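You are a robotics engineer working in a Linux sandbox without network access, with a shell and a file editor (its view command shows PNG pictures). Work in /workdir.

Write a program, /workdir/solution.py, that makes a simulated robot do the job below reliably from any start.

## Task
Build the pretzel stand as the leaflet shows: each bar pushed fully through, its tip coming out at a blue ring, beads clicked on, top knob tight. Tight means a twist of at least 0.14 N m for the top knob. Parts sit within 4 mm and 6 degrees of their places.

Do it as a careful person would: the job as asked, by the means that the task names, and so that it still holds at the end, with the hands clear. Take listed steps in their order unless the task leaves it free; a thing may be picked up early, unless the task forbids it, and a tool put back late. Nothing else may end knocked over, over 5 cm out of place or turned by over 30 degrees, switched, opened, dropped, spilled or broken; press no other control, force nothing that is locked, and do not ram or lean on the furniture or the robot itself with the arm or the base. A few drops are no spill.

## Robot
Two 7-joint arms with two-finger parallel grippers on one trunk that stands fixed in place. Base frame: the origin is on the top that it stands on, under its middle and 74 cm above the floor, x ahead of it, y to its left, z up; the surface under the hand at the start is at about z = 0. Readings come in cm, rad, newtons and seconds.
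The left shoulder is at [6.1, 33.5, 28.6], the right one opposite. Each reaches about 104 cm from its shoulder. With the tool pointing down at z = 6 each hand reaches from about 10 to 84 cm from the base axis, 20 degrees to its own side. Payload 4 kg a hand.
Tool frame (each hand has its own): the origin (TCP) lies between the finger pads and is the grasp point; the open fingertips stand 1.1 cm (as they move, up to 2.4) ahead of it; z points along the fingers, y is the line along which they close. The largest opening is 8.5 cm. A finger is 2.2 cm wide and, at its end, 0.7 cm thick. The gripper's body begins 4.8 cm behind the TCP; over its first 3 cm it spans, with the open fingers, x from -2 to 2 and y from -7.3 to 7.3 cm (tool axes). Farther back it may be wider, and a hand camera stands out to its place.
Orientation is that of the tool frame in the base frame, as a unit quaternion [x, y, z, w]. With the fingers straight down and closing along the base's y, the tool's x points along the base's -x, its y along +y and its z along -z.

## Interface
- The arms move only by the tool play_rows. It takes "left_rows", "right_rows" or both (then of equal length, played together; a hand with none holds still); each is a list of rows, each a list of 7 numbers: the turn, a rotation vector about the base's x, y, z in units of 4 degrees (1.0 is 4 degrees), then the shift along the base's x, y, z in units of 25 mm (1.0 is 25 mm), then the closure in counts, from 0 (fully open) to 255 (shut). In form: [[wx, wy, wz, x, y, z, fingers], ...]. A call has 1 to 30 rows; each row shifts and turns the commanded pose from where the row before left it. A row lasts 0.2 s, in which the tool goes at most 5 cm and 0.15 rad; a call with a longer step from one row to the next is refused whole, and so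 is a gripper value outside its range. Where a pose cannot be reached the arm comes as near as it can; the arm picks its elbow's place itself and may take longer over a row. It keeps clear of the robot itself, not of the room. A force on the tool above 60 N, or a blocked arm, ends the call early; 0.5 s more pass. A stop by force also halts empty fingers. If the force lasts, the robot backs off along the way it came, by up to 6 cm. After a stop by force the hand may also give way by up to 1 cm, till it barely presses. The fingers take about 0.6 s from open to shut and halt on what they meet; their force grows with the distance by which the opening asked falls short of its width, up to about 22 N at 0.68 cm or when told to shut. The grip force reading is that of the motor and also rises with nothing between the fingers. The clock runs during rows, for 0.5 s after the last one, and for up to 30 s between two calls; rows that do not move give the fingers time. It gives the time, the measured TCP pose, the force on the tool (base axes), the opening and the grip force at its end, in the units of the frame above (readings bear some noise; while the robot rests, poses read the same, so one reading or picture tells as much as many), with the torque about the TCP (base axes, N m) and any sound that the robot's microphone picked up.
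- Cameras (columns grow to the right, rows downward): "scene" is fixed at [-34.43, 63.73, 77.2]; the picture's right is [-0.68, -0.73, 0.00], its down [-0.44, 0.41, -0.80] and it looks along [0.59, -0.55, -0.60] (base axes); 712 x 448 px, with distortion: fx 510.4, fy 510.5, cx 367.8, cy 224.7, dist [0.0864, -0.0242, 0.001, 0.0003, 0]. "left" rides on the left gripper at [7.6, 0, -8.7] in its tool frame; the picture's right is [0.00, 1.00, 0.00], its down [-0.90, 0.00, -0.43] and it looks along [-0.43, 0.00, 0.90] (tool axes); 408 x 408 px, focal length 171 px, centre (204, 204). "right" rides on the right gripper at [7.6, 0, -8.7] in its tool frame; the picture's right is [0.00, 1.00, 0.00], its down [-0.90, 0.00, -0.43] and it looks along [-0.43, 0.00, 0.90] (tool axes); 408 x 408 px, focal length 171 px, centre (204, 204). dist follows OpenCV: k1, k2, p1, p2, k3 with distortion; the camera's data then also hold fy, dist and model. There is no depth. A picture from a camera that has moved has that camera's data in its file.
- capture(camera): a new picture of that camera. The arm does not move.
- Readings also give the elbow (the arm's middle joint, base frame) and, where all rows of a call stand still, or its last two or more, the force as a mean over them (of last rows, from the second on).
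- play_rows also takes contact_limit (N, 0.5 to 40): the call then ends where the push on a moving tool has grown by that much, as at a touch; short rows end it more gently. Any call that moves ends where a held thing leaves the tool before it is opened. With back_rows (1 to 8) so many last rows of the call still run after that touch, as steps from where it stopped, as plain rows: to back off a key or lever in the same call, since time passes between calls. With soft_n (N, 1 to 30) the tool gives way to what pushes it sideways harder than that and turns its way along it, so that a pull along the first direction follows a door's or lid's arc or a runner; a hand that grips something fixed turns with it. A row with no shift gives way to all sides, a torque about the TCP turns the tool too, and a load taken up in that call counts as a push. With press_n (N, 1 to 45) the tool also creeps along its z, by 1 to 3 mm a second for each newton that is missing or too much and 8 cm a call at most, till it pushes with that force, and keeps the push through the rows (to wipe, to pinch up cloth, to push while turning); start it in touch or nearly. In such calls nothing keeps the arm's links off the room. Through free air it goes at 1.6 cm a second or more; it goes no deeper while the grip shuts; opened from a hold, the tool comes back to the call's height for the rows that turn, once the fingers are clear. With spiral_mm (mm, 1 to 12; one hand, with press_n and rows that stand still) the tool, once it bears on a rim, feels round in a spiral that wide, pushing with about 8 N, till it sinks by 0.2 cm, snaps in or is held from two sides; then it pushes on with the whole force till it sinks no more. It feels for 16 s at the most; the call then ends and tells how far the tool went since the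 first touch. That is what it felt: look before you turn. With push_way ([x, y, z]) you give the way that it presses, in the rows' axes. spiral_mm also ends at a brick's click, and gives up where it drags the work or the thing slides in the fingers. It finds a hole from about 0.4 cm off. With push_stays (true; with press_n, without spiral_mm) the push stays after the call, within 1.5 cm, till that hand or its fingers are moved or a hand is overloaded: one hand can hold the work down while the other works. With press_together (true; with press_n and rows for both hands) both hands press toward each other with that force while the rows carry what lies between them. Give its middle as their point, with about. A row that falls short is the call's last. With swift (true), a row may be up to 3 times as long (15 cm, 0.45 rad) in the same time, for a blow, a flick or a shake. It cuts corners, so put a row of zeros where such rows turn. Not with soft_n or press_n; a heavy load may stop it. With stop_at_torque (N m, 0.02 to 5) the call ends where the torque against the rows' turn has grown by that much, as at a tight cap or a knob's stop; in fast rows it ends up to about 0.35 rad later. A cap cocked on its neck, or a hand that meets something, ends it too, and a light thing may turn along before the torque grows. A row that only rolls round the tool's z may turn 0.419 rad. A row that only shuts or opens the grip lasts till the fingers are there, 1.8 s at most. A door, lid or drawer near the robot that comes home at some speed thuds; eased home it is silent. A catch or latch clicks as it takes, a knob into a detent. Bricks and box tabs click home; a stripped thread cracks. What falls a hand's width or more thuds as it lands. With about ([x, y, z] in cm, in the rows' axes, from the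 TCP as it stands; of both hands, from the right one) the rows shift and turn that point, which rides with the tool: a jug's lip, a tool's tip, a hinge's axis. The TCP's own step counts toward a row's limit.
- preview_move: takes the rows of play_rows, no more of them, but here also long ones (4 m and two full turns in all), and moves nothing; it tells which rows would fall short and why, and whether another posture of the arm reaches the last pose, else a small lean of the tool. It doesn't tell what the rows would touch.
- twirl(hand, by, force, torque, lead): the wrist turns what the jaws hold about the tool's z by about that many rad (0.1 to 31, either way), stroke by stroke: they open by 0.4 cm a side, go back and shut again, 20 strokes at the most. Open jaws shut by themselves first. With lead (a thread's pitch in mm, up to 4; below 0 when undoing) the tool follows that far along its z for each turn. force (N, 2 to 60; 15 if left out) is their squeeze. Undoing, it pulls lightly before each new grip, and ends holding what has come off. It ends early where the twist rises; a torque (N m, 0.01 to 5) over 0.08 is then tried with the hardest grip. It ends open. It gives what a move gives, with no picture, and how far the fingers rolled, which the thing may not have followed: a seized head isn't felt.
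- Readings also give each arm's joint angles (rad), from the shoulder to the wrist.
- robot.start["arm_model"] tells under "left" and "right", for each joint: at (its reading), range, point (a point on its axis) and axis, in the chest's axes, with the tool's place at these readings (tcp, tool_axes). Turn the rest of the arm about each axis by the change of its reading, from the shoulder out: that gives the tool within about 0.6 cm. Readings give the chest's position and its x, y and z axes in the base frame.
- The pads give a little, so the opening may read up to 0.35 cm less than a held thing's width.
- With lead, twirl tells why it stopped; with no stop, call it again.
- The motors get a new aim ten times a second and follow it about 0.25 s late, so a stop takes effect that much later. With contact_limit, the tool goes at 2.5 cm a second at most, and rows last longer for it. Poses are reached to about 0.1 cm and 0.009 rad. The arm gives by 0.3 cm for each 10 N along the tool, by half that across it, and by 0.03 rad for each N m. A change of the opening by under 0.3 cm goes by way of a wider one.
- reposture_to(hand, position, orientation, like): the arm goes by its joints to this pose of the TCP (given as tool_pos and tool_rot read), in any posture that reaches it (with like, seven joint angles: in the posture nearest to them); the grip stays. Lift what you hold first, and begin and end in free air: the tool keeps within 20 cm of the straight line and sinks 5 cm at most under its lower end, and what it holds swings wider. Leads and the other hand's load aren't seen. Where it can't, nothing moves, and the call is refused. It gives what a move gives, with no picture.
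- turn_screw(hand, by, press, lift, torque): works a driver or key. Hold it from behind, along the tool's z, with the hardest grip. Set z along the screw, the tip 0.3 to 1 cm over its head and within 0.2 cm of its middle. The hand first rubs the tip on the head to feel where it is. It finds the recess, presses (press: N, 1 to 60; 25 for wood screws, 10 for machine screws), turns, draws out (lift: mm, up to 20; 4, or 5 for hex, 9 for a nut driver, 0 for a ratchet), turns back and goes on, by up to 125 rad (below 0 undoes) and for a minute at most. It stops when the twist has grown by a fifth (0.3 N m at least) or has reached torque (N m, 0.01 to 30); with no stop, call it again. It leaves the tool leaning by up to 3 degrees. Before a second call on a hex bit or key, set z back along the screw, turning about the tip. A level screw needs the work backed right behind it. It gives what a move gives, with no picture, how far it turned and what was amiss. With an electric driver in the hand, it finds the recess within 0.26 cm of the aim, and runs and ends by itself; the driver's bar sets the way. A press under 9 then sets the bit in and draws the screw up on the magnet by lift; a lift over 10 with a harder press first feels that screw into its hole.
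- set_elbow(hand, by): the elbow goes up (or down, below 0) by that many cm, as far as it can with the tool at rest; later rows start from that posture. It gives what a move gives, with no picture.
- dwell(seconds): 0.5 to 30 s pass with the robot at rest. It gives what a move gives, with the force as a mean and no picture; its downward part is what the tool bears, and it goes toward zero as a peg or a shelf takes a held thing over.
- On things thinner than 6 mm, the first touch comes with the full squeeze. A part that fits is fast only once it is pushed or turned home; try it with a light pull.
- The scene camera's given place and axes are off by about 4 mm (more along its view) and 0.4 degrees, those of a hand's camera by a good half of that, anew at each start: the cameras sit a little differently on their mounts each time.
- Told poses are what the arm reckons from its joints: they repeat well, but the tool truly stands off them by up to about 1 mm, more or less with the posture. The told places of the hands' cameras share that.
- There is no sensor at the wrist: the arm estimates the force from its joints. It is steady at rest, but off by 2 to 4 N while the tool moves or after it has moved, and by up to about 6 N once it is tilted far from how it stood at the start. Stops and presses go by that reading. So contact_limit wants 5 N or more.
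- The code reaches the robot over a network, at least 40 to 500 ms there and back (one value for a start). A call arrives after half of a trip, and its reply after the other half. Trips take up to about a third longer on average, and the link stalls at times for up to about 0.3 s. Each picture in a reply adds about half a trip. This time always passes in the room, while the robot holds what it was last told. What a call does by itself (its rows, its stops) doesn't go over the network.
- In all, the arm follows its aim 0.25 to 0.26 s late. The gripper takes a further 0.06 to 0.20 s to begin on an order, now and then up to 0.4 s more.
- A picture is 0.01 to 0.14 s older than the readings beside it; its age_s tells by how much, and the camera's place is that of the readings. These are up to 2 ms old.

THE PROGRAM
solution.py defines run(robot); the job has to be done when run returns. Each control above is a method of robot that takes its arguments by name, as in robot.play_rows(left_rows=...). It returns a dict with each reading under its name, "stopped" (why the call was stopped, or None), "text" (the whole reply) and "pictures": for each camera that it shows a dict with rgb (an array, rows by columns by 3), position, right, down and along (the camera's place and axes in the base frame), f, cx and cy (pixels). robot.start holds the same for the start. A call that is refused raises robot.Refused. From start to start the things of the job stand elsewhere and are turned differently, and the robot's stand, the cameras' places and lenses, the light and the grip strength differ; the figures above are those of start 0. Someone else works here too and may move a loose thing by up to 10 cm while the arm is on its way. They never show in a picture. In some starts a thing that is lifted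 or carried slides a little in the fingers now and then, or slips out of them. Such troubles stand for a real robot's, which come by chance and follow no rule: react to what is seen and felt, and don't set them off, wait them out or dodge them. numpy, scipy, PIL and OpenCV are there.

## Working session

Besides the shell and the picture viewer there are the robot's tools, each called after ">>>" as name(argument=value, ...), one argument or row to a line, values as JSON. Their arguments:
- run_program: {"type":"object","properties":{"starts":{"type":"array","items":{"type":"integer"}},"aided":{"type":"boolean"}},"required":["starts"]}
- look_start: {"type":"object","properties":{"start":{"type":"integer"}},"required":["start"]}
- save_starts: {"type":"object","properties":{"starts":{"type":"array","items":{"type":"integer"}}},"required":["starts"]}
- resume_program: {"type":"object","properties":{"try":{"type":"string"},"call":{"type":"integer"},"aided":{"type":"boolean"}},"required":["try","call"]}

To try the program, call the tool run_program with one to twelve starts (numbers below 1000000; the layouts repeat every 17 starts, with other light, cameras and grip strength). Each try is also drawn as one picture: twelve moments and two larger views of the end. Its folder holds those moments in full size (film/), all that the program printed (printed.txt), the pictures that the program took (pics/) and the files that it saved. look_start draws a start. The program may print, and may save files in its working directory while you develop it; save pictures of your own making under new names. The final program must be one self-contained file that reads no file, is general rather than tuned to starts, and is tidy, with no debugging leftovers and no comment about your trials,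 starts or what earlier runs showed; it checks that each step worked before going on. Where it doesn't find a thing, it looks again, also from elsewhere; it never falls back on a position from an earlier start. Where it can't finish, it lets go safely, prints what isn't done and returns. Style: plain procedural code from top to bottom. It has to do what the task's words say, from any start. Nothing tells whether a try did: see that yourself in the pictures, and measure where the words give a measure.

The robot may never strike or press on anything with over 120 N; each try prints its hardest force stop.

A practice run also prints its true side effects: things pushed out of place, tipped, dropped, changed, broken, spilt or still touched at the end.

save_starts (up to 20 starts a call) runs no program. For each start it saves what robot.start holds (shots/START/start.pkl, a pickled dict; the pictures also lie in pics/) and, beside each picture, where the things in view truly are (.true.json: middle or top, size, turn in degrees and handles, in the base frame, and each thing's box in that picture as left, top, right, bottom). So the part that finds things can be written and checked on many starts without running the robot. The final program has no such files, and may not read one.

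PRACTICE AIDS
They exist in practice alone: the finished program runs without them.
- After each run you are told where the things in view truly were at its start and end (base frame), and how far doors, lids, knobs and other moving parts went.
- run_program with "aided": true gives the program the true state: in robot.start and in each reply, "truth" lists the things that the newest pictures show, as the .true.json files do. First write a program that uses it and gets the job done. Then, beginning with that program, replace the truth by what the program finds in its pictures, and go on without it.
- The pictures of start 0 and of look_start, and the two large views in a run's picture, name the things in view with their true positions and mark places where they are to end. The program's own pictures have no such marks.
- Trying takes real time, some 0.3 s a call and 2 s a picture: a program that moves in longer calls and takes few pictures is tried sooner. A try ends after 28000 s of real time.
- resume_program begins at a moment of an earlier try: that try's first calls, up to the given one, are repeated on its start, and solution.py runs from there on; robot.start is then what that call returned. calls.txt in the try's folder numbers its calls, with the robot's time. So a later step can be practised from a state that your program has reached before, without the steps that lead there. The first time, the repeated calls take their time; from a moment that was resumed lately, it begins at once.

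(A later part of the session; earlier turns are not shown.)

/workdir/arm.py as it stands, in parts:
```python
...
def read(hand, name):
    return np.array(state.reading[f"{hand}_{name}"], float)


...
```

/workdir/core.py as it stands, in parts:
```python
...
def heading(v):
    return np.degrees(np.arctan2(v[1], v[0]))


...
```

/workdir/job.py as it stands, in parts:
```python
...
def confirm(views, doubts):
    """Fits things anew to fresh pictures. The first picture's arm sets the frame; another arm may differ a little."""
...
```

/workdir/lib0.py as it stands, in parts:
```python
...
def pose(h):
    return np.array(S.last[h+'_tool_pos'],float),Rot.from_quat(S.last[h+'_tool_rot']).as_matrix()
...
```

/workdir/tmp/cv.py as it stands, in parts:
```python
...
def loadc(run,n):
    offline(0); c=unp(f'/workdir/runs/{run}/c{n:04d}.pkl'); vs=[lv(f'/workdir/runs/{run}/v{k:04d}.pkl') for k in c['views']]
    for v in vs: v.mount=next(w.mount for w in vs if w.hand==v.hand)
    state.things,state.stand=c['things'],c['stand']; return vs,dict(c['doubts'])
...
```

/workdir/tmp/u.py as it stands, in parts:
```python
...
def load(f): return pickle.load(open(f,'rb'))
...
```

```bash
cd /workdir && cut -c1-260 runs/030_start3/log.txt | head -50; echo; cut -c1-360 runs/030_start8/log.txt | head -30; cat tmp/cv.py; cat tmp/off.py
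```

```text
4 == let_go t 2.8 cpu 1 real 8
4 == survey t 2.8 cpu 1 real 8
27   found True foot[16.0,-7.0,3.0]m0.68 post[41.0,-5.4,1.5]m0.62 bar[41.3,27.2,3.5]m0.83 bar[36.3,26.5,3.5]m0.78 bar[26.5,25.3,3.5]m0.75 bar[31.3,25.9,3.3]m0.71 knob[32.6,-23.7,1.8]m0.59 bead[38.2,-40.8,1.1]m0.92 bead[18.1,-30.2,1.1]m0.77 bead[33.0,-34.1,1.1]
52   found True foot[16.2,-7.2,3.0]m0.87 post[41.1,-5.4,1.5]m0.88 bar[41.5,27.8,1.9]m0.94 bar[36.3,27.1,2.0]m0.90 bar[26.1,25.8,1.9]m0.88 bar[31.1,26.4,2.0]m0.85 knob[32.6,-23.8,1.8]m0.82 bead[38.2,-40.8,1.0]m1.00 bead[18.1,-30.3,1.0]m0.84 bead[35.5,-12.6,1.1]
52 == set_post t 77.9 cpu 26 real 177
58   confirm pick [58]  | post m1.00 [41.04 -5.42  1.5 ] d[0.   0.05 0.  ] r[ 0.1  0.  -0. ] E[ 0.03 -0.    0.  ]
63   confirm pick [63]  | post m0.94 [40.98 -5.32  7.46] d[-0.06  0.01 -0.1 ] r[ 0.1  0.8 -0.1] E[-0.02  0.1   0.13]
74   confirm set_post [73, 74]  | post m0.91 [16.27 -7.19 10.27] d[0.1  0.01 0.24] r[-0.2 -1.  -0.8] E[0.09 0.01 0.11] | foot m0.98 [16.24 -7.39  3.01] d[ 0.1  -0.15 -0.  ] r[-0.  -0.  -1.8] E[ 0.14 -0.09  0.01]
79   confirm set_post [78, 79]  | post m0.85 [16.2  -7.35  6.01] d[-0.01 -0.01  0.  ] r[-0.2  0.1 -0. ] E[0.14 0.07 0.16] | foot m0.94 [16.27 -7.34  3.  ] d[ 0.01  0.05 -0.  ] r[-0.  -0.   0.4] E[ 0.17 -0.04  0.  ]
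80   ! glide<set_post<build r F [-0.6, 0.1, -1.0] {'stopped': "stopped in row 5 (right hand): the force on the tool changed by as much as was asked (hand on the other arm); the com
83   confirm set_post [82, 83]  | post m0.87 [16.23 -7.4   6.81] d[-0.02 -0.    0.01] r[-0.   0.1 -0. ] E[0.16 0.03 0.16] | foot m0.94 [16.25 -7.36  3.  ] d[-0.01 -0.03 -0.  ] r[-0.  -0.   0.2] E[ 0.15 -0.06 -0.  ]
86   confirm set_post [85, 86]  | post m0.85 [16.3  -7.32  5.95] d[ 0.02 -0.   -0.01] r[-0.1 -0.1  0. ] E[0.16 0.07 0.1 ] | foot m0.95 [16.22 -7.34  3.  ] d[-0.03  0.01  0.  ] r[-0.   0.   0.2] E[ 0.12 -0.04  0.  ]
87   ! glide<set_post<build r F [-0.7, -0.9, -0.3] {'stopped': "stopped in row 5 (right hand): the force on the tool changed by as much as was asked (hand on the other arm); the com
90   confirm set_post [89, 90]  | post m0.88 [16.27 -7.39  6.63] d[-0.06 -0.01  0.01] r[ 0.   0.1 -0.1] E[0.12 0.08 0.18] | foot m0.94 [16.27 -7.33  3.  ] d[0.05 0.02 0.  ] r[-0.   0.   0.6] E[ 0.17 -0.03  0.  ]
94   confirm set_post [93, 94]  | post m0.86 [16.46 -7.42  6.01] d[ 0.06 -0.   -0.  ] r[-0.1  0.   0. ] E[0.13 0.1  0.16] | foot m0.95 [16.3  -7.36  3.  ] d[ 0.04 -0.02 -0.  ] r[-0.  -0.  -0.7] E[ 0.2  -0.07  0.  ]
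97   ! glide<set_post<build r F [-1.0, -0.3, 0.8] {'stopped': "stopped in row 5 (right hand): the force on the tool changed by as much as was asked (hand on the other arm); the com
100   confirm set_post [99, 100]  | post m0.90 [16.46 -7.48  6.72] d[-0.05  0.    0.01] r[ 0.1  0.2 -0. ] E[0.17 0.06 0.17] | foot m0.93 [16.33 -7.37  3.  ] d[ 0.02 -0.   -0.  ] r[-0.  -0.   0.3] E[ 0.13 -0.07 -0.  ]
106   confirm set_post [105, 106]  | post m0.85 [16.24 -7.38  6.01] d[-0.   -0.01 -0.  ] r[-0.1 -0.1  0.1] E[0.14 0.08 0.16] | foot m0.95 [16.3  -7.34  3.  ] d[-0.03  0.02 -0.  ] r[-0.  -0.   0.1] E[ 0.1  -0.04 -0.  ]
111   ! glide<set_post<build r F [-0.6, -0.9, 0.9] {'stopped': "stopped in row 5 (right hand): the force on the tool changed by as much as was asked; the commanded pose now lies on 
114   confirm set_post [113, 114]  | post m0.88 [16.23 -7.2   6.64] d[-0.01  0.01  0.01] r[ 0.1  0.  -0.2] E[0.09 0.03 0.09] | foot m0.93 [16.27 -7.37  2.99] d[-0.03 -0.03 -0.  ] r[-0. -0. -0.] E[ 0.07 -0.07 -0.01]
117   confirm set_post [116, 117]  | post m0.85 [16.27 -7.18  6.04] d[ 0.02  0.   -0.  ] r[-0.  -0.  -0.2] E[0.1  0.02 0.19] | foot m0.93 [16.29 -7.36  3.  ] d[0.02 0.01 0.  ] r[-0.  0. -0.] E[ 0.09 -0.06 -0.  ]
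118   ! glide<set_post<build r F [-0.4, -1.1, 0.2] {'stopped': "stopped in row 5 (right hand): the force on the tool changed by as much as was asked (hand on the other arm); the com
121   confirm set_post [120, 121]  | post m0.86 [16.36 -7.24  6.61] d[ 0.02 -0.   -0.  ] r[ 0.  -0.2  0.1] E[0.11 0.05 0.16] | foot m0.95 [16.29 -7.36  3.  ] d[-0.  0.  0.] r[-0.   0.  -0.3] E[ 0.09 -0.06 -0.  ]
127   confirm set_post [126, 127]  | post m0.88 [16.24 -7.5   5.96] d[-0. -0. -0.] r[-0.   0.1  0.1] E[0.1  0.01 0.11] | foot m0.95 [16.31 -7.33  3.  ] d[ 0.02  0.04 -0.  ] r[-0.  -0.   0.1] E[ 0.11 -0.03 -0.  ]
132   ! glide<set_post<build r F [-2.1, -2.3, 0.1] {'stopped': "stopped in row 7 (right hand): the force on the tool changed by as much as was asked (hand on the other arm); the com
133 TROUBLE the post did not go into the foot ['set_post:1134']
133 == let_go t 173.3 cpu 29 real 420
134 - put_down right t 176.3 cpu 29 real 426
140   confirm put_down [140]  | post m0.91 [ 41.96 -31.67   6.3 ] d[-0.13 -0.01 -0.24] r[0.1 1.1 0.1] E[ 0.04 -0.13  0.14]
143 == survey t 195.5 cpu 29 real 475
169   found True foot[16.3,-7.2,3.0]m0.85 post[42.1,-31.2,1.5]m0.88? bar[41.5,27.8,1.9]m0.96 bar[26.1,25.8,1.9]m0.90 bar[31.1,26.4,1.9]m0.88 bar[36.2,27.1,2.0]m0.95 knob[32.7,-23.8,1.8]m0.77 bead[38.3,-40.9,1.0]m0.98 bead[18.1,-30.3,1.0]m0.88 bead[35.5,-12.6,1
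169 == set_post t 238.2 cpu 44 real 564
177   confirm pick [177]  | post m0.07 [ 45.19 -30.32   1.5 ] d[0.   3.07 0.92] r[ 3.6 -0.   0. ] E[-2.5  6.1  0. ]
177 TROUBLE the post is not where it was expected ['fetch:1106', 'pick:1006', 'confirm:1571', 'confirm:930']
177 STOPPED
177 END t 271.5 cpu 44 real 611 troubles 2

4 == let_go t 4.4 cpu 1 real 10
4 == survey t 4.4 cpu 1 real 10
28   found False  clutter 0
54   found False  clutter 0
78   found False  clutter 0
78 TROUBLE the foot or the post is not to be seen ['survey:899']
78 == let_go t 136.1 cpu 16 real 250
78 == survey t 136.1 cpu 16 real 250
102   found False  clutter 0
125   found False  clutter 0
152   found False foot[24.2,-12.2,3.0]m0.51? clutter 0
152 TROUBLE the foot or the post is not to be seen ['survey:899']
152 STOPPED
152 END t 271.6 cpu 55 real 510 troubles 2
# usage: cv.py run n [half] : shows the confirm's inputs (top) and refit (bottom)
exec(open('/workdir/tmp/off.py').read())
def loadc(run,n):
    offline(0); c=unp(f'/workdir/runs/{run}/c{n:04d}.pkl'); vs=[lv(f'/workdir/runs/{run}/v{k:04d}.pkl') for k in c['views']]
    for v in vs: v.mount=next(w.mount for w in vs if w.hand==v.hand)
    state.things,state.stand=c['things'],c['stand']; return vs,dict(c['doubts'])
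if __name__=='__main__':
    vs,doubts=loadc(sys.argv[1],int(sys.argv[2])); half=float(sys.argv[3]) if len(sys.argv)>3 else 0
    th=list(doubts); c=apply(th[0].pose,[0,0,float(sys.argv[4]) if len(sys.argv)>4 else 0]); S=500 if len(vs)>1 else 600
    def show(v):
        if half: return zoom(v,c,half,S,things=th,others=state.things)
        return zoom(v,apply(v.pose,[0,0,10]),10*204/v.focal,S,things=th,others=state.things)
    ims=[show(v) for v in vs]
    try: confirm(vs,doubts)
    except Trouble as e: print(e)
    print([(t.kind,round(t.match,2),t.pose[:3,3]) for t in th])
    grid(ims+[show(v) for v in vs],max(2,len(vs)))
import pickle,glob,sys,json
exec(open('/workdir/core.py').read()); exec(open('/workdir/arm.py').read()); exec(open('/workdir/see.py').read()); exec(open('/workdir/job.py').read())
np.set_printoptions(precision=2,suppress=True,linewidth=200)
M0={'left':nudge(np.r_[-0.082,-0.161,0.15,np.radians([0.205,0.143,0.103])]),'right':nudge(np.r_[-0.052,0.164,0.298,np.radians([0.182,-0.121,-0.047])])}
import argparse,types
def revive(o,memo):
    if id(o) in memo: return memo[id(o)]
    if isinstance(o,(argparse.Namespace,types.SimpleNamespace)):
        r=memo[id(o)]=Record(); vars(r).update({k:revive(v,memo) for k,v in vars(o).items()}); return r
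    if isinstance(o,(list,tuple)): return type(o)(revive(x,memo) for x in o)
    if isinstance(o,dict): return {k:revive(v,memo) for k,v in o.items()}
    return o
def unp(p): return revive(pickle.load(open(p,'rb')),{})
def lv(p):
    v=Record(**unp(p))
    if isinstance(v.mount,dict): v.mount=Record(**v.mount); v.cover=cv2.imdecode(v.cover,-1).astype(np.float32)/50
    v.rgb=v.rgb.astype(np.float32); v.cover=v.cover.astype(np.float32); v.pose=v.base@v.mount.pose; return v
def zoom(v,centre,half,size=700,lines=(),things=(),others=()):
    p,d=project(v,[centre]); r=half*v.focal/d[0]; s=size/(2*r); o=p[0]-r
    A=np.array([[s,0,-s*o[0]],[0,s,-s*o[1]]]); im=cv2.warpAffine(np.clip(v.rgb[...,::-1],0,255).astype(np.uint8),A,(size,size),flags=cv2.INTER_CUBIC)
    for L in lines:
        for q in (project(v,L)[0]-o)*s: cv2.circle(im,tuple(np.round(q).astype(int)),1,(0,255,0),-1)
    if things:
      for e in measure(v,things,[o for o in others if o not in things],1.5):
        for q,of,st in zip((e.pixels-o)*s,e.offset,e.strength): cv2.circle(im,tuple(np.round(q).astype(int)),1,(0,255,0) if st>8 and abs(of)<1 else (0,0,255),-1)
    return im
def grid(ims,cols,name='/workdir/tmp/a.png'):
    ims=list(ims)
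    while len(ims)%cols: ims.append(np.zeros_like(ims[0]))
    cv2.imwrite(name,np.vstack([np.hstack(ims[i:i+cols]) for i in range(0,len(ims),cols)]))
def old(p,hand=None):
    d=pickle.load(open(p,'rb'))
    return d
def shapefit(vs,make,p0,pose0,doubt,steps=None,others=()):
    from scipy.optimize import minimize
    def cost(p,ret=False):
        t=Record(shape=make(p),pose=pose0.copy(),doubt=doubt); fit(vs,[t,*others],reaches=(3,2,1.5))
        es=[e for v in vs for e in measure(v,[t,*others],2) if e.thing is t]; o=np.hstack([e.offset for e in es]); s=np.hstack([e.strength for e in es])
        c=np.mean(np.log(1+(o[s>10]/0.3)**2))
        return (t,c,np.median(abs(o[s>10]))) if ret else c
    r=minimize(cost,p0,method='Nelder-Mead',options=dict(maxfev=150,initial_simplex=np.vstack([p0,p0+0.1*np.eye(len(p0))])))
    t,c,m=cost(r.x,True); print(np.round(r.x,3),'pose',t.pose[:3,3],round(heading(t.pose[:3,0]),2),'cost',round(c,3),'from',round(cost(p0),3),'med',round(m,2),'match',round(t.match,2)); return t
def lv4(name,hand):
    p,_=pickle.load(open(f'/workdir/runs/004_start0/{name}.pkl','rb'))
    T=frame(p['position'],p['along'],np.array(p['right'])); cov=np.zeros((408,408),np.float32); cov[228:]=1
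    v=Record(rgb=p['rgb'].astype(np.float32),base=T,mount=Record(pose=M0[hand],doubt=[0]*6),centre=np.array([203.5,203.5]),focal=p['f'],covered=cov); v.pose=v.base@v.mount.pose; return v
def offline(start=0):
    st=pickle.load(open(f'/workdir/shots/{start}/start.pkl','rb'))
    begin(Record(start=st)); state.reading=dict(st); return st
def setq(hand,q,opening=None):
    q=np.array(q,float); T=kinematics(hand,q[None])[2][0]; r=state.reading
    r[hand+'_joint angles']=q; r[hand+'_tool_pos']=T[:3,3]; r[hand+'_tool_rot']=Rotation.from_matrix(T[:3,:3]).as_quat()
    if opening is not None: r[hand+'_opening']=opening
def full_stand(x,y,h,n=4):
    P=frame([x,y,3],Z,level(h)); th=[new_thing('foot',P),new_thing('post',P)]
    for k in range(n): th+=[new_thing('bar',P@entry(k)),new_thing('bead',P@entry(k)@shift(0,0,11.5))]
    return th
def fake():
    """travel without a robot"""
    def call(name,**k):
        if name=='reposture_to': setq(k['hand'],k['like'])
        for hand,load in state.load.items():
            if load: load.pose=tool(hand)@load.in_hand
        return {**state.reading,'stopped':None}
    globals()['call']=call
    state.robot=Record(Refused=KeyError)
RUNS={0:'026_start0',1:'026_start18',2:'026_start19',3:'026_start3',4:'026_start21',5:'026_start22',6:'026_start23',7:'026_start24',8:'026_start25',9:'026_start9',10:'027_start27',11:'026_start28',12:'027_start29',13:'027_start30',14:'027_start31',15:'027_start32',16:'027_start33'}
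def survey_views(s,n=12):
    offline(s); vs=[lv(f) for f in sorted(glob.glob(f'/workdir/runs/{RUNS[s]}/v*.pkl'))[:n]]
    for v in vs: v.mount=state.mount[v.hand]
    return vs
sys.path.insert(0,'/workdir/tmp'); from truth import truth
```

```bash
cd /workdir && export OMP_NUM_THREADS=1 OPENBLAS_NUM_THREADS=1; python3 tmp/cv.py 030_start1 82 4 -2; sed -n 28,40p runs/030_start1/calls.log | cut -c1-250; grep -i -E "moved|someone|side|true" runs/030_start1/*.txt | head; ls runs/030_start1 | grep -v pkl
```

```text
[('post', np.float64(0.78), array([ 24.36, -11.99,   5.96])), ('foot', np.float64(0.98), array([ 24.3 , -12.03,   3.03]))]
47 look_round<calibrate<survey l 87.5 [33.79, -13.33, 14.0] F [0.6, -0.2, 3.4] T [-0.06, 0.0, -0.11] op 8.53 q [0.48, 1.04, -1.23, 1.39, 0.98, 1.38, -0.76]  
49 look_round<calibrate<survey l 90.1 [33.75, -13.33, 13.99] F [1.9, -1.6, 1.1] T [0.23, 0.13, -0.14] op 8.53 q [0.45, 1.17, -1.44, 1.38, 1.15, 1.53, 0.4]  
51 look_round<calibrate<survey l 92.7 [33.8, -13.36, 13.96] F [1.7, -0.6, 3.4] T [0.04, 0.29, 0.02] op 8.53 q [0.45, 1.28, -1.61, 1.38, 1.29, 1.67, 1.61]  
53 try_to_go<park<set_post l 105.1 [43.15, 20.77, 26.31] F [0.9, -2.4, 2.6] T [0.03, 0.28, 0.03] op 8.53 q [0.1, 0.56, -0.79, 1.54, 0.64, 1.63, 1.74]  
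54 try_to_go<park<set_post l 108.2 [30.11, 39.49, 39.92] F [2.5, -0.6, 1.5] T [0.01, 0.24, -0.27] op 8.53 q [-0.3, -0.16, -0.03, 1.7, -0.0, 1.59, 1.84]  
55 open_to<pick<fetch r 109.6 [30.19, -39.46, 40.03] F [-1.0, 0.6, 1.1] T [0.11, -0.1, 0.01] op 5.52 q [-0.26, -0.15, 0.01, 1.7, -0.0, 1.6, -1.31]  
56 try_to_go<go<pick r 113.0 [47.93, -55.54, 30.27] F [-2.1, 2.3, 1.0] T [-0.36, -0.09, 0.05] op 5.52 q [-0.24, 0.15, 0.01, 1.87, 0.56, 0.78, -0.9]  
57 try_to_go<go<pick r 116.4 [60.51, -45.11, 17.06] F [-1.4, -0.4, 1.2] T [0.1, 0.0, 0.12] op 5.52 q [-0.21, 0.44, 0.04, 2.06, 1.06, -0.05, -0.45]  
58 try_to_go<go<pick r 119.7 [42.79, -18.42, 8.99] F [0.1, 0.3, 1.8] T [0.02, 0.16, -0.1] op 5.52 q [-0.24, 0.66, -0.04, 2.34, 1.58, -0.76, -0.1]  
59 try_to_go<go<pick r 120.9 [42.44, -17.63, 7.01] F [-0.6, 0.2, 2.5] T [-0.16, 0.11, 0.07] op 5.52 q [-0.21, 0.72, -0.03, 2.29, 1.65, -0.77, -0.18]  
61 glide<move<take r 123.6 [42.89, -15.33, 4.56] F [-0.7, -0.1, 2.2] T [-0.19, 0.2, 0.05] op 5.52 q [-0.16, 0.8, -0.06, 2.3, 1.48, -0.74, -0.05] {'contact_limit': 15} 
62 glide<move<settle r 125.4 [43.4, -13.57, 2.87] F [0.4, 0.3, 2.4] T [-0.16, 0.25, 0.04] op 5.52 q [-0.12, 0.86, -0.08, 2.27, 1.4, -0.72, -0.01] {'contact_limit': 15} 
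63 glide<move<settle r 126.5 [43.4, -13.6, 2.88] F [0.5, 0.6, 2.0] T [-0.04, 0.24, 0.09] op 5.52 q [-0.12, 0.86, -0.08, 2.27, 1.39, -0.72, -0.01] {'contact_limit': 15} 
runs/030_start1/log.txt:27   found True foot[24.4,-12.1,3.0]m0.87 post[46.0,-3.6,1.5]m0.79 bar[14.6,28.9,1.5]m0.84 bar[30.3,27.3,1.7]m0.84 bar[25.1,27.9,1.6]m0.75 bar[19.8,28.3,1.6]m0.73 knob[29.7,-29.5,1.8]m0.67 bead[43.7,-54.0,1.0]m0.85 bead[19.1,-48.6,1.1]m0.85 bead[20.9,-37.1,1.1]m0.81 bead[34.8,-32.6,1.1]m0.69 clutter 90
runs/030_start1/log.txt:52   found True foot[24.3,-12.0,3.0]m0.96 post[46.0,-3.6,1.5]m0.87 bar[15.0,28.6,2.0]m0.91 bar[30.4,27.0,2.1]m0.87 bar[25.2,27.6,1.9]m0.82 bar[20.0,28.1,2.1]m0.83 knob[29.7,-29.5,1.8]m0.82 bead[19.0,-48.7,1.1]m0.86 bead[43.8,-54.1,1.0]m0.84 bead[20.9,-37.2,1.1]m0.86 bead[34.8,-32.7,1.1]m0.70 clutter 86
runs/030_start1/log.txt:174   found True foot[24.4,-12.0,3.0]m0.97 post[42.1,-8.7,1.5]m0.87? bar[15.1,28.5,2.1]m0.86 bar[30.4,26.9,2.2]m0.82 bar[20.1,28.0,2.1]m0.83 bar[25.3,27.5,2.2]m0.80 knob[29.7,-29.5,1.8]m0.75 bead[43.8,-54.3,1.1]m0.82 bead[18.9,-48.6,1.1]m0.75 bead[20.8,-37.1,1.1]m0.77 bead[34.7,-32.6,1.1]m0.68 clutter 58
calls.log
calls.txt
film
film.png
log.txt
pics
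printed.txt
solution.py
```

View /workdir/tmp/a.png

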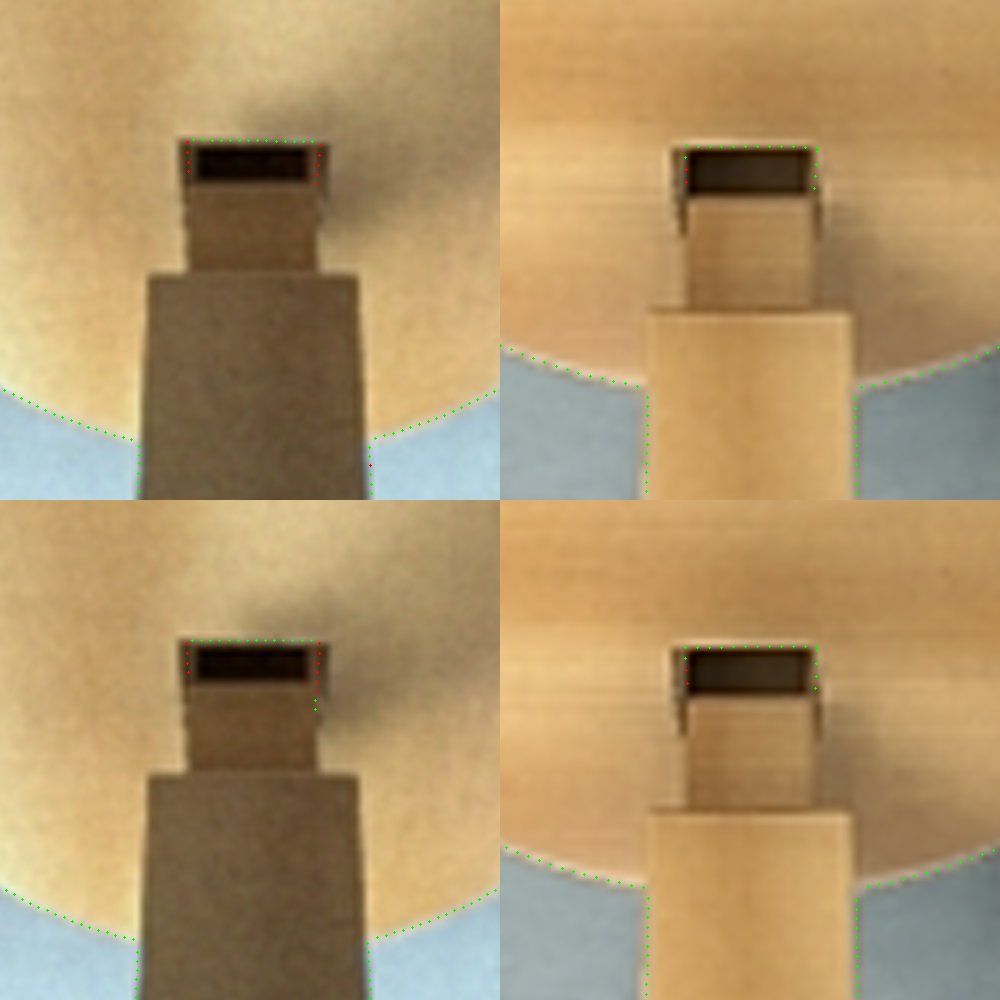

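```bash
cd /workdir && awk '$1>=68 && $1<=130' runs/030_start1/calls.log | sed -e 's/ q \[[^]]*\]//' | cut -c1-200; echo; grep -n "set_post" runs/029_start3/calls.log | sed -e 's/ q \[[^]]*\]//' | cut -c1-200 | tail -9
```

```text
68 try_to_go<go<set_post r 134.4 [52.6, -32.15, 9.34] F [0.0, 1.8, -1.4] T [0.02, 0.21, -0.1] op 3.01  
69 try_to_go<go<set_post r 137.4 [42.73, -37.29, 12.03] F [-0.6, 0.5, -0.3] T [0.15, -0.07, 0.01] op 3.01  
70 try_to_go<go<set_post r 140.5 [34.84, -21.07, 21.25] F [-0.7, 0.7, -1.2] T [-0.04, -0.07, -0.2] op 3.01  
71 try_to_go<go<set_post r 141.9 [28.07, -22.58, 18.09] F [0.3, 1.0, 0.4] T [-0.14, 0.1, 0.13] op 3.01  
72 try_to_go<go<set_post r 143.6 [24.89, -12.99, 20.49] F [-0.1, -0.3, 1.4] T [-0.03, -0.07, -0.03] op 3.01  
73 try_to_go<go<watch l 147.1 [37.64, 24.87, 33.77] F [0.1, 1.3, 1.6] T [-0.16, 0.02, -0.15] op 8.53  
74 try_to_go<go<watch l 150.6 [38.01, 8.0, 26.73] F [-0.9, 2.3, 3.3] T [-0.08, -0.34, 0.01] op 8.53  
75 try_to_go<go<watch l 154.0 [31.46, -7.5, 18.21] F [-1.3, 1.2, 2.8] T [0.07, -0.41, 0.16] op 8.53  
79 glide<move<settle r 158.3 [24.93, -12.94, 16.41] F [-0.7, 0.4, 1.4] T [-0.17, -0.15, 0.12] op 3.01 {'contact_limit': 15} 
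80 glide<move<settle r 159.3 [25.01, -13.04, 16.3] F [-1.3, 0.1, 1.1] T [-0.28, -0.09, -0.11] op 3.01 {'contact_limit': 15} 
83 glide<move<settle r 161.5 [24.98, -13.02, 16.33] F [-1.2, -0.2, 0.2] T [0.0, 0.01, -0.12] op 3.01 {'contact_limit': 15} 
84 glide<set_post<build r 163.4 [25.08, -13.03, 15.34] F [-0.9, 0.2, 2.7] T [-0.17, -0.18, -0.14] op 3.01 {'contact_limit': 7} {'stopped': "stopped in row 6 (right hand): the force on the tool changed
85 glide<set_post<build r 164.4 [24.95, -13.08, 16.85] F [-0.6, -0.7, -0.1] T [-0.01, 0.09, -0.18] op 3.01  
88 glide<move<settle r 166.6 [25.06, -12.93, 16.4] F [-1.1, -0.8, 2.1] T [-0.18, -0.2, -0.05] op 3.01 {'contact_limit': 15} 
89 glide<move<settle r 167.6 [25.04, -13.04, 16.35] F [-0.6, -0.2, 1.6] T [-0.24, -0.03, 0.0] op 3.01 {'contact_limit': 15} 
92 glide<set_post<build r 170.6 [25.02, -13.03, 15.39] F [0.1, 0.0, 3.5] T [-0.21, -0.03, 0.06] op 3.01 {'contact_limit': 7} {'stopped': "stopped in row 6 (right hand): the force on the tool changed b
93 glide<set_post<build r 171.6 [25.0, -13.1, 16.83] F [-0.4, -0.4, -0.2] T [-0.04, 0.0, -0.07] op 3.01  
96 glide<move<settle r 173.8 [25.13, -13.04, 16.37] F [-0.6, -0.5, 1.6] T [-0.16, -0.06, -0.06] op 3.01 {'contact_limit': 15} 
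97 glide<move<settle r 174.8 [25.09, -13.27, 16.27] F [-0.7, 0.5, 1.3] T [-0.2, -0.06, 0.08] op 3.01 {'contact_limit': 15} 
98 glide<move<settle r 175.9 [25.06, -13.12, 16.29] F [-0.6, -0.1, 1.0] T [-0.22, -0.1, 0.03] op 3.01 {'contact_limit': 15} 
99 glide<move<settle r 176.9 [25.04, -13.18, 16.26] F [-1.2, -0.2, 0.4] T [-0.05, -0.03, -0.06] op 3.01 {'contact_limit': 15} 
102 glide<move<settle r 179.0 [25.15, -13.05, 16.34] F [-1.0, -0.7, 0.4] T [0.17, -0.12, -0.14] op 3.01 {'contact_limit': 15} 
103 glide<set_post<build r 180.9 [25.13, -13.04, 15.47] F [-0.8, 0.3, 1.5] T [-0.04, -0.07, 0.06] op 3.01 {'contact_limit': 7} {'stopped': "stopped in row 5 (right hand): the force on the tool changed
104 glide<set_post<build r 181.9 [25.18, -13.11, 16.9] F [0.0, 0.3, -0.4] T [-0.04, 0.17, -0.02] op 3.01  
107 glide<move<settle r 184.2 [24.91, -12.81, 16.39] F [0.2, 0.4, 1.0] T [-0.17, -0.04, 0.08] op 3.01 {'contact_limit': 15} 
108 glide<move<settle r 185.3 [25.07, -12.93, 16.32] F [-0.9, 0.7, 1.4] T [-0.28, -0.21, -0.06] op 3.01 {'contact_limit': 15} 
109 glide<move<settle r 186.2 [24.92, -12.79, 16.31] F [-0.3, 0.0, 1.7] T [-0.23, -0.14, 0.02] op 3.01 {'contact_limit': 15} 
110 glide<move<settle r 187.3 [24.97, -12.9, 16.35] F [-0.8, 0.6, 1.5] T [-0.22, -0.18, -0.02] op 3.01 {'contact_limit': 15} 
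113 glide<move<settle r 189.5 [24.95, -12.88, 16.36] F [-0.9, 0.5, 1.3] T [-0.19, -0.15, -0.03] op 3.01 {'contact_limit': 15} 
114 glide<move<settle r 190.5 [25.01, -12.76, 16.4] F [-0.8, -0.4, 0.8] T [-0.07, -0.08, 0.04] op 3.01 {'contact_limit': 15} 
115 glide<move<settle r 191.5 [25.04, -12.95, 16.27] F [-0.2, -0.4, 1.3] T [-0.11, 0.06, -0.07] op 3.01 {'contact_limit': 15} 
116 glide<move<settle r 192.5 [25.05, -12.82, 16.46] F [0.1, -1.0, 0.7] T [0.02, 0.03, -0.17] op 3.01 {'contact_limit': 15} 
117 glide<set_post<build r 194.4 [25.09, -12.8, 15.41] F [0.2, -0.7, 3.2] T [-0.14, -0.02, 0.03] op 3.01 {'contact_limit': 7} {'stopped': "stopped in row 6 (right hand): the force on the tool changed 
118 glide<set_post<build r 195.5 [25.01, -12.8, 16.88] F [-0.5, 0.3, 0.4] T [-0.08, 0.02, 0.0] op 3.01  
121 glide<move<settle r 197.6 [25.25, -12.88, 16.38] F [-0.5, 0.9, 2.1] T [-0.25, -0.1, 0.16] op 3.01 {'contact_limit': 15} 
122 glide<move<settle r 198.7 [25.23, -12.87, 16.28] F [-0.5, 0.7, 2.1] T [-0.29, -0.19, 0.08] op 3.01 {'contact_limit': 15} 
125 glide<move<settle r 200.9 [25.14, -12.87, 16.67] F [-0.2, -0.1, 0.1] T [0.0, 0.02, 0.0] op 3.01 {'contact_limit': 15} 
126 glide<move<settle r 201.9 [25.27, -12.88, 16.58] F [-1.0, 0.2, 0.8] T [-0.02, -0.22, 0.09] op 3.01 {'contact_limit': 15} 
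127 glide<move<settle r 202.9 [25.12, -12.74, 16.61] F [-0.6, -0.2, 0.7] T [0.13, -0.05, 0.09] op 3.01 {'contact_limit': 15} 
128 glide<move<settle r 203.9 [25.24, -12.85, 16.56] F [-0.6, 0.5, 1.3] T [-0.16, -0.06, 0.07] op 3.01 {'contact_limit': 15} 
129 glide<set_post<build r 205.9 [25.33, -12.9, 15.67] F [-0.7, 0.6, 4.0] T [-0.26, -0.15, 0.01] op 3.01 {'contact_limit': 7} {'stopped': "stopped in row 5 (right hand): the force on the tool changed 
130 glide<set_post<build r 206.9 [25.24, -12.84, 17.16] F [0.6, -0.2, -0.6] T [0.12, 0.15, -0.04] op 3.01  

31:53 try_to_go<park<set_post l 93.7 [40.95, 21.44, 25.32] F [0.8, -0.1, 0.1] T [0.06, 0.05, 0.12] op 8.51  
32:54 try_to_go<park<set_post l 96.6 [30.15, 39.47, 40.0] F [1.4, -0.6, 1.7] T [0.11, 0.15, -0.18] op 8.51  
43:67 try_to_go<go<set_post r 116.9 [37.13, -10.82, 12.07] F [0.3, -1.7, -1.0] T [0.05, -0.23, -0.21] op 2.99  
44:68 try_to_go<go<set_post r 119.9 [30.58, -7.91, 15.04] F [-0.9, -1.5, -1.1] T [-0.1, -0.29, -0.11] op 2.99  
45:69 try_to_go<go<set_post r 122.9 [23.78, -6.91, 17.92] F [0.0, -2.2, -0.7] T [0.02, -0.18, -0.24] op 2.99  
46:70 try_to_go<go<set_post r 126.0 [17.38, -7.61, 20.47] F [-0.1, -1.1, -1.1] T [0.0, -0.29, -0.21] op 2.99  
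57:86 glide<set_post<build r 151.6 [17.48, -7.65, 13.36] F [0.0, -0.1, 2.4] T [-0.12, -0.45, 0.14] op 2.99 {'contact_limit': 7} {'stopped': "stopped in row 12 (right hand): the force on the tool chang
58:87 open_to<set_post<build r 152.6 [17.48, -7.65, 13.36] F [-0.1, -0.1, 2.4] T [-0.18, -0.54, 0.15] op 5.57  
59:88 glide<withdraw<set_post r 155.6 [21.74, -8.69, 17.54] F [-0.4, -0.6, -0.1] T [-0.25, -0.23, 0.14] op 5.57 {'contact_limit': 15} 
```

```bash
cd /workdir && export OMP_NUM_THREADS=1 OPENBLAS_NUM_THREADS=1; cat > tmp/e1.py <<'E'
exec(open('/workdir/tmp/cv.py').read().split("if __name__")[0])
for run,ns in (('030_start1',(78,82,87,91,101,112,124,136)),('030_start3',(74,79,86,94,106)),('029_start3',(76,80,81,82,83,84)),('030_start10',range(100,175)),('030_start11',range(100,160))):
  for n in ns:
    try: vs,doubts=loadc(run,n)
    except FileNotFoundError: continue
    if not {'foot','post'}<={t.kind for t in doubts}: continue
    confirm(vs,doubts)
    tr=[x for v in vs[-1:] for x in v.truth if x['name'].split()[-1] in('foot','post')]
    if n==78: print(tr)
    print(run,n,[(t.kind,np.round(heading(t.pose[:3,0])%90,1),np.round(np.degrees(t.pose[:2,2]),1)) for t in doubts],[(x['name'],{k:v for k,v in x.items() if 'turn' in k or 'yaw' in k or 'tilt' in k}) for x in tr])
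E
python3 tmp/e1.py
```

```text
[{'name': 'round foot', 'centre': [24.3, -12.0, 1.5], 'size': [15.0, 15.0, 3.0], 'yaw': -58.0, 'tilt': 0, 'foot_top_z': [0.0, 3.0]}, {'name': 'square post', 'centre': [24.2, -12.0, 21.9], 'size': [3.0, 3.0, 28.1], 'yaw': 122.0, 'tilt': 1, 'foot_top_z': [7.8, 36.0]}]
030_start1 78 [('post', np.float64(31.3), array([-0.9,  0.9])), ('foot', np.float64(31.9), array([0., 0.]))] [('round foot', {'yaw': -58.0, 'tilt': 0}), ('square post', {'yaw': 122.0, 'tilt': 1})]
030_start1 82 [('post', np.float64(31.9), array([-0.1, -0.2])), ('foot', np.float64(33.0), array([0., 0.]))] [('round foot', {'yaw': -58.0, 'tilt': 0}), ('square post', {'yaw': 123.0, 'tilt': 0})]
030_start1 87 [('post', np.float64(32.9), array([ 0.3, -0.1])), ('foot', np.float64(33.9), array([0., 0.]))] [('round foot', {'yaw': -58.0, 'tilt': 0}), ('square post', {'yaw': 124.0, 'tilt': 1})]
030_start1 91 [('post', np.float64(34.0), array([-0.2, -0.1])), ('foot', np.float64(34.2), array([0., 0.]))] [('round foot', {'yaw': -58.0, 'tilt': 0}), ('square post', {'yaw': 125.0, 'tilt': 0})]
030_start1 101 [('post', np.float64(34.4), array([-0. ,  0.1])), ('foot', np.float64(35.6), array([0., 0.]))] [('round foot', {'yaw': -58.0, 'tilt': 0}), ('square post', {'yaw': 125.0, 'tilt': 1})]
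030_start1 112 [('post', np.float64(36.4), array([0.1, 0. ])), ('foot', np.float64(36.4), array([0., 0.]))] [('round foot', {'yaw': -58.0, 'tilt': 0}), ('square post', {'yaw': 128.0, 'tilt': 1})]
030_start1 124 [('post', np.float64(36.4), array([-0.1,  0.2])), ('foot', np.float64(37.4), array([0., 0.]))] [('round foot', {'yaw': -58.0, 'tilt': 0}), ('square post', {'yaw': 128.0, 'tilt': 1})]
030_start1 136 [('post', np.float64(36.6), array([0.1, 0. ])), ('foot', np.float64(37.0), array([0., 0.]))] [('round foot', {'yaw': -58.0, 'tilt': 0}), ('square post', {'yaw': 128.0, 'tilt': 1})]
030_start3 74 [('post', np.float64(76.8), array([-0.9, -0. ])), ('foot', np.float64(75.5), array([-0.,  0.]))] [('round foot', {'yaw': 166.0, 'tilt': 0}), ('square post', {'yaw': 168.0, 'tilt': 1})]
030_start3 79 [('post', np.float64(75.7), array([0.2, 0.1])), ('foot', np.float64(75.9), array([-0.,  0.]))] [('round foot', {'yaw': 166.0, 'tilt': 0}), ('square post', {'yaw': 167.0, 'tilt': 0})]
030_start3 86 [('post', np.float64(76.2), array([-0.2, -0.1])), ('foot', np.float64(76.3), array([-0.,  0.]))] [('round foot', {'yaw': 166.0, 'tilt': 0}), ('square post', {'yaw': 167.0, 'tilt': 0})]
030_start3 94 [('post', np.float64(76.7), array([-0.2,  0.1])), ('foot', np.float64(76.3), array([-0.,  0.]))] [('round foot', {'yaw': 166.0, 'tilt': 0}), ('square post', {'yaw': 168.0, 'tilt': 0})]
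030_start3 106 [('post', np.float64(76.7), array([0. , 0.3])), ('foot', np.float64(76.6), array([-0.,  0.]))] [('round foot', {'yaw': 166.0, 'tilt': 0}), ('square post', {'yaw': 168.0, 'tilt': 0})]
029_start3 82 [('post', np.float64(74.7), array([-0.5, -0.8])), ('foot', np.float64(75.7), array([-0.,  0.]))] [('round foot', {'yaw': 166.0, 'tilt': 0}), ('square post', {'yaw': 164.0, 'tilt': 0})]
030_start10 108 [('post', np.float64(63.7), array([1., 1.])), ('foot', np.float64(63.0), array([0., 0.]))] [('round foot', {'yaw': 60.0, 'tilt': 0}), ('square post', {'yaw': 64.0, 'tilt': 1})]
030_start10 112 [('post', np.float64(63.3), array([-0.2, -0.1])), ('foot', np.float64(62.6), array([0., 0.]))] [('round foot', {'yaw': 60.0, 'tilt': 0}), ('square post', {'yaw': 63.0, 'tilt': 0})]
030_start10 118 [('post', np.float64(62.3), array([0.1, 0.4])), ('foot', np.float64(63.1), array([-0.,  0.]))] [('round foot', {'yaw': 61.0, 'tilt': 0}), ('square post', {'yaw': 62.0, 'tilt': 0})]
030_start10 124 [('post', np.float64(63.2), array([-0.3,  0.3])), ('foot', np.float64(62.8), array([-0.,  0.]))] [('round foot', {'yaw': 61.0, 'tilt': 0}), ('square post', {'yaw': 63.0, 'tilt': 0})]
030_start10 133 [('post', np.float64(62.8), array([-0.4,  0.3])), ('foot', np.float64(62.8), array([-0.,  0.]))] [('round foot', {'yaw': 61.0, 'tilt': 0}), ('square post', {'yaw': 62.0, 'tilt': 0})]
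030_start11 102 [('post', np.float64(55.1), array([0.2, 0.5])), ('foot', np.float64(55.5), array([-0.,  0.]))] [('round foot', {'yaw': 146.0, 'tilt': 0}), ('square post', {'yaw': -125.0, 'tilt': 0})]
030_start11 108 [('post', np.float64(54.9), array([-0. ,  0.2])), ('foot', np.float64(55.5), array([-0.,  0.]))] [('round foot', {'yaw': 146.0, 'tilt': 0}), ('square post', {'yaw': -124.0, 'tilt': 0})]
```

```bash
cd /workdir && export OMP_NUM_THREADS=1 OPENBLAS_NUM_THREADS=1; cat > tmp/e2.py <<'E'
exec(open('/workdir/tmp/off.py').read())
run,name=sys.argv[1:3]; last={}
for f in sorted(glob.glob(f'/workdir/runs/{run}/v*.pkl')):
    v=pickle.load(open(f,'rb'))
    for x in v['truth'] or []:
        if name in x['name'] and 'centre' in x:
            c=np.array(x['centre']); k=x['name']
            if k not in last or np.linalg.norm(c-last[k])>0.8: print(f[-8:-4],k,c,x.get('yaw'),x.get('tilt')); last[k]=c
E
python3 tmp/e2.py 030_start1 post; python3 tmp/e2.py 030_start3 post;  python3 tmp/e2.py 030_start10 post; cut -c1-230 runs/030_start10/log.txt | grep -v "confirm set_post"
```

```text
0003 square post [ 43.  -15.    1.5] -106.0 90
0067 square post [ 43.  -15.    7.5] -34.0 90
0076 square post [ 24.2 -12.   21.9] 122.0 1
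0081 square post [ 24.3 -12.   17.7] 123.0 0
0146 square post [ 42.  -20.3   6.5] 3.0 90
0154 square post [ 42.  -20.5   1.5] -90.0 90
0182 square post [ 49.6 -23.2   1.5] -111.0 90
0003 square post [ 43.5 -17.    1.5] -79.0 90
0063 square post [ 43.5 -17.    7.5] -109.0 90
0072 square post [16.  -7.2 22. ] 168.0 1
0078 square post [16.1 -7.4 17.7] 167.0 0
0082 square post [16.1 -7.4 18.5] 166.0 0
0085 square post [16.1 -7.4 17.7] 167.0 0
0140 square post [ 41.9 -19.7   6.4] 177.0 90
0149 square post [ 42.  -19.3   1.5] 90.0 90
0177 square post [ 46.9 -24.6   1.5] 105.0 90
0003 square post [27.3  6.3  1.5] -133.0 90
0056 square post [25.1 11.4  1.5] -116.0 90
0095 square post [25.1 11.3  7.5] 171.0 90
0106 square post [27.7 28.7 21.9] 64.0 1
0111 square post [27.6 28.4 17.8] 63.0 0
0132 square post [27.5 28.3 14.9] 62.0 0
0144 square post [31.  20.9 14.9] 62.0 0
4 == let_go t 4.1 cpu 1 real 9
4 == survey t 4.1 cpu 1 real 9
26   found True foot[27.6,28.6,3.0]m0.94 post[35.0,15.3,1.5]m0.79 bar[37.5,54.2,2.3]m0.99 bar[46.9,50.4,2.2]m0.97 bar[42.1,52.3,2.3]m0.99 bar[51.7,48.5,2.2]m0.96 knob[10.4,17.7,1.8]m0.87 bead[15.0,9.4,1.1]m0.91 bead[3.7,11.8,1.0]m
49   found True foot[27.6,28.5,3.0]m0.97 post[35.0,15.2,1.5]m0.85 bar[37.5,54.6,1.9]m0.93 bar[47.1,50.7,1.9]m0.96 bar[42.2,52.6,1.9]m0.93 bar[51.9,48.8,1.9]m0.96 knob[10.2,17.7,1.8]m0.94 bead[14.9,9.4,1.0]m0.89 bead[19.4,12.1,1.0]
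49 == set_post t 74.4 cpu 31 real 171
49 - shift_aside post t 74.4 cpu 31 real 171
56   confirm pick [56]  | post m0.05 [31.61 18.16  1.5 ] d[0.   4.49 0.  ] r[ 8.9 -0.   0. ] E[ 0.15 -3.24 -0.  ]
56 TROUBLE the post is not where it was expected ['shift_aside:1086', 'pick:1006', 'confirm:1571', 'confirm:930']
56 == let_go t 97.9 cpu 31 real 204
57 == survey t 99.2 cpu 31 real 206
81   found True foot[27.6,28.5,3.0]m0.90 post[32.2,20.8,1.5]m0.85? bar[37.5,54.6,1.6]m0.91 bar[47.1,50.8,1.6]m0.91 bar[42.2,52.7,1.6]m0.92 bar[52.0,48.9,1.5]m0.90 knob[10.3,17.6,1.8]m0.96 bead[3.7,11.7,1.0]m0.97 bead[15.0,9.3,1.0]
81 == set_post t 134.6 cpu 44 real 278
87   confirm pick [87]  | post m1.00 [32.32 20.73  1.51] d[ 0.   -0.12 -0.02] r[ 0.1  0.  -0. ] E[-0.04 -0.03  0.01]
95   confirm pick [95]  | post m0.91 [32.41 20.69  7.39] d[-0.1  -0.07 -0.09] r[-0.3  1.4 -0.1] E[0.   0.07 0.21]
115   ! glide<set_post<build r F [2.1, 0.1, -2.4] {'stopped': "stopped in row 7 (right hand): the force on the tool changed by as much as was asked; the commanded pose now lies on 
129   ! glide<set_post<build r F [0.8, -0.9, -1.2] {'stopped': "stopped in row 12 (right hand): the force on the tool changed by as much as was asked; the commanded pose now lies on
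133 == slide_stand t 210.1 cpu 46 real 460
133   site [30.9 20.8] 90 []
137   confirm find_foot [137]  | foot m0.99 [27.5  28.23  3.01] d[ 0.02 -0.03 -0.  ] r[0. 0. 0.] E[-0.   -0.07  0.01]
144   confirm find_foot [144]  | foot m0.98 [30.85 20.86  3.01] d[ 0.02 -0.05 -0.  ] r[ 0.  0. -0.] E[-0.05 -0.04  0.01]
144 == build_level 0 t 234.6 cpu 49 real 505
144 - turn_stand 0 t 234.6 cpu 49 real 505
156 - set_bar 0 t 266.2 cpu 50 real 564
160   confirm pick [160]  | bar m1.00 [51.75 48.58  2.03] d[0.51 0.13 0.38] r[ 0.1 -0.  -0. ] E[0.   0.01 0.03]
166   confirm pick [166]  | bar m0.95 [51.75 48.51  8.14] d[ 0.09 -0.03 -0.01] r[ 0.1 -0.2 -0. ] E[0.   0.05 0.04]
175   confirm thread_bar [174, 175]  | bar m0.97 [30.87 37.54 13.33] d[-0.12 -0.01 -0.12] r[ 0.1 -0.  -0. ] E[-0.03  0.21 -0.07] | post m0.93 [30.69 20.72  3.05] d[-0.14  0.16  0.04] r[-0.2 -0.2  0.6] E[-0.05 -0.03 -0.  ]
178   confirm thread_bar [177, 178]  | bar m0.94 [30.48 35.05 13.62] d[-0.02  0.   -0.08] r[-0.2 -0.1  0. ] E[-0.01  0.22 -0.09] | post m0.93 [30.67 20.75  3.05] d[ 0.02  0.02 -0.  ] r[ 0.1 -0.   0.1] E[-0.04 -0.   -0.  ]
186   confirm thread_bar [186]  | bar m0.82 [30.49 35.08 13.6 ] d[0. 0. 0.] r[ 0. -0.  0.] E[-0.    0.25 -0.11] | post m1.00 [30.64 20.76  3.05] d[ 0.01  0.03 -0.  ] r[-0.1  0.   0. ] E[-0.09  0.01 -0.  ]
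189   ! glide<set_bar<build_level l F [4.7, 0.6, -3.1] {'stopped': "stopped in row 24 (left hand): the force on the tool changed by as much as was asked; the commanded pose now lies on 
191 - push_along left 6 t 320.6 cpu 52 real 699
203   ! glide<push_along<build_level l F [2.6, 0.0, -0.8] {'stopped': "stopped in row 11 (left hand): the force on the tool changed by as much as was asked; the commanded pose now lies on 
211   confirm pick [211]  | bead m0.71 [19.48 12.01  1.05] d[-0.   -0.07 -0.  ] r[ 0.  0. -0.] E[-0.12  0.01 -0.05]
216   confirm pick [216]  | bead m0.65 [19.36 12.12  7.06] d[-0.26 -0.02 -0.03] r[-0. -0. -0.] E[-0.24  0.22 -0.04]
216 - set_bead bar bead t 362.8 cpu 53 real 814
225   confirm set_bead [221, 225]  | bar m0.40 [30.76 22.1  13.31] d[-0.24 -0.15  0.12] r[0.9 1.3 0. ] E[ 0.08  0.17 -0.17]
225 TROUBLE the bar is not where it was expected ['set_bead:1351', 'confirm:1571', 'confirm:930']
225 STOPPED
225 END t 379.7 cpu 53 real 854 troubles 2
```

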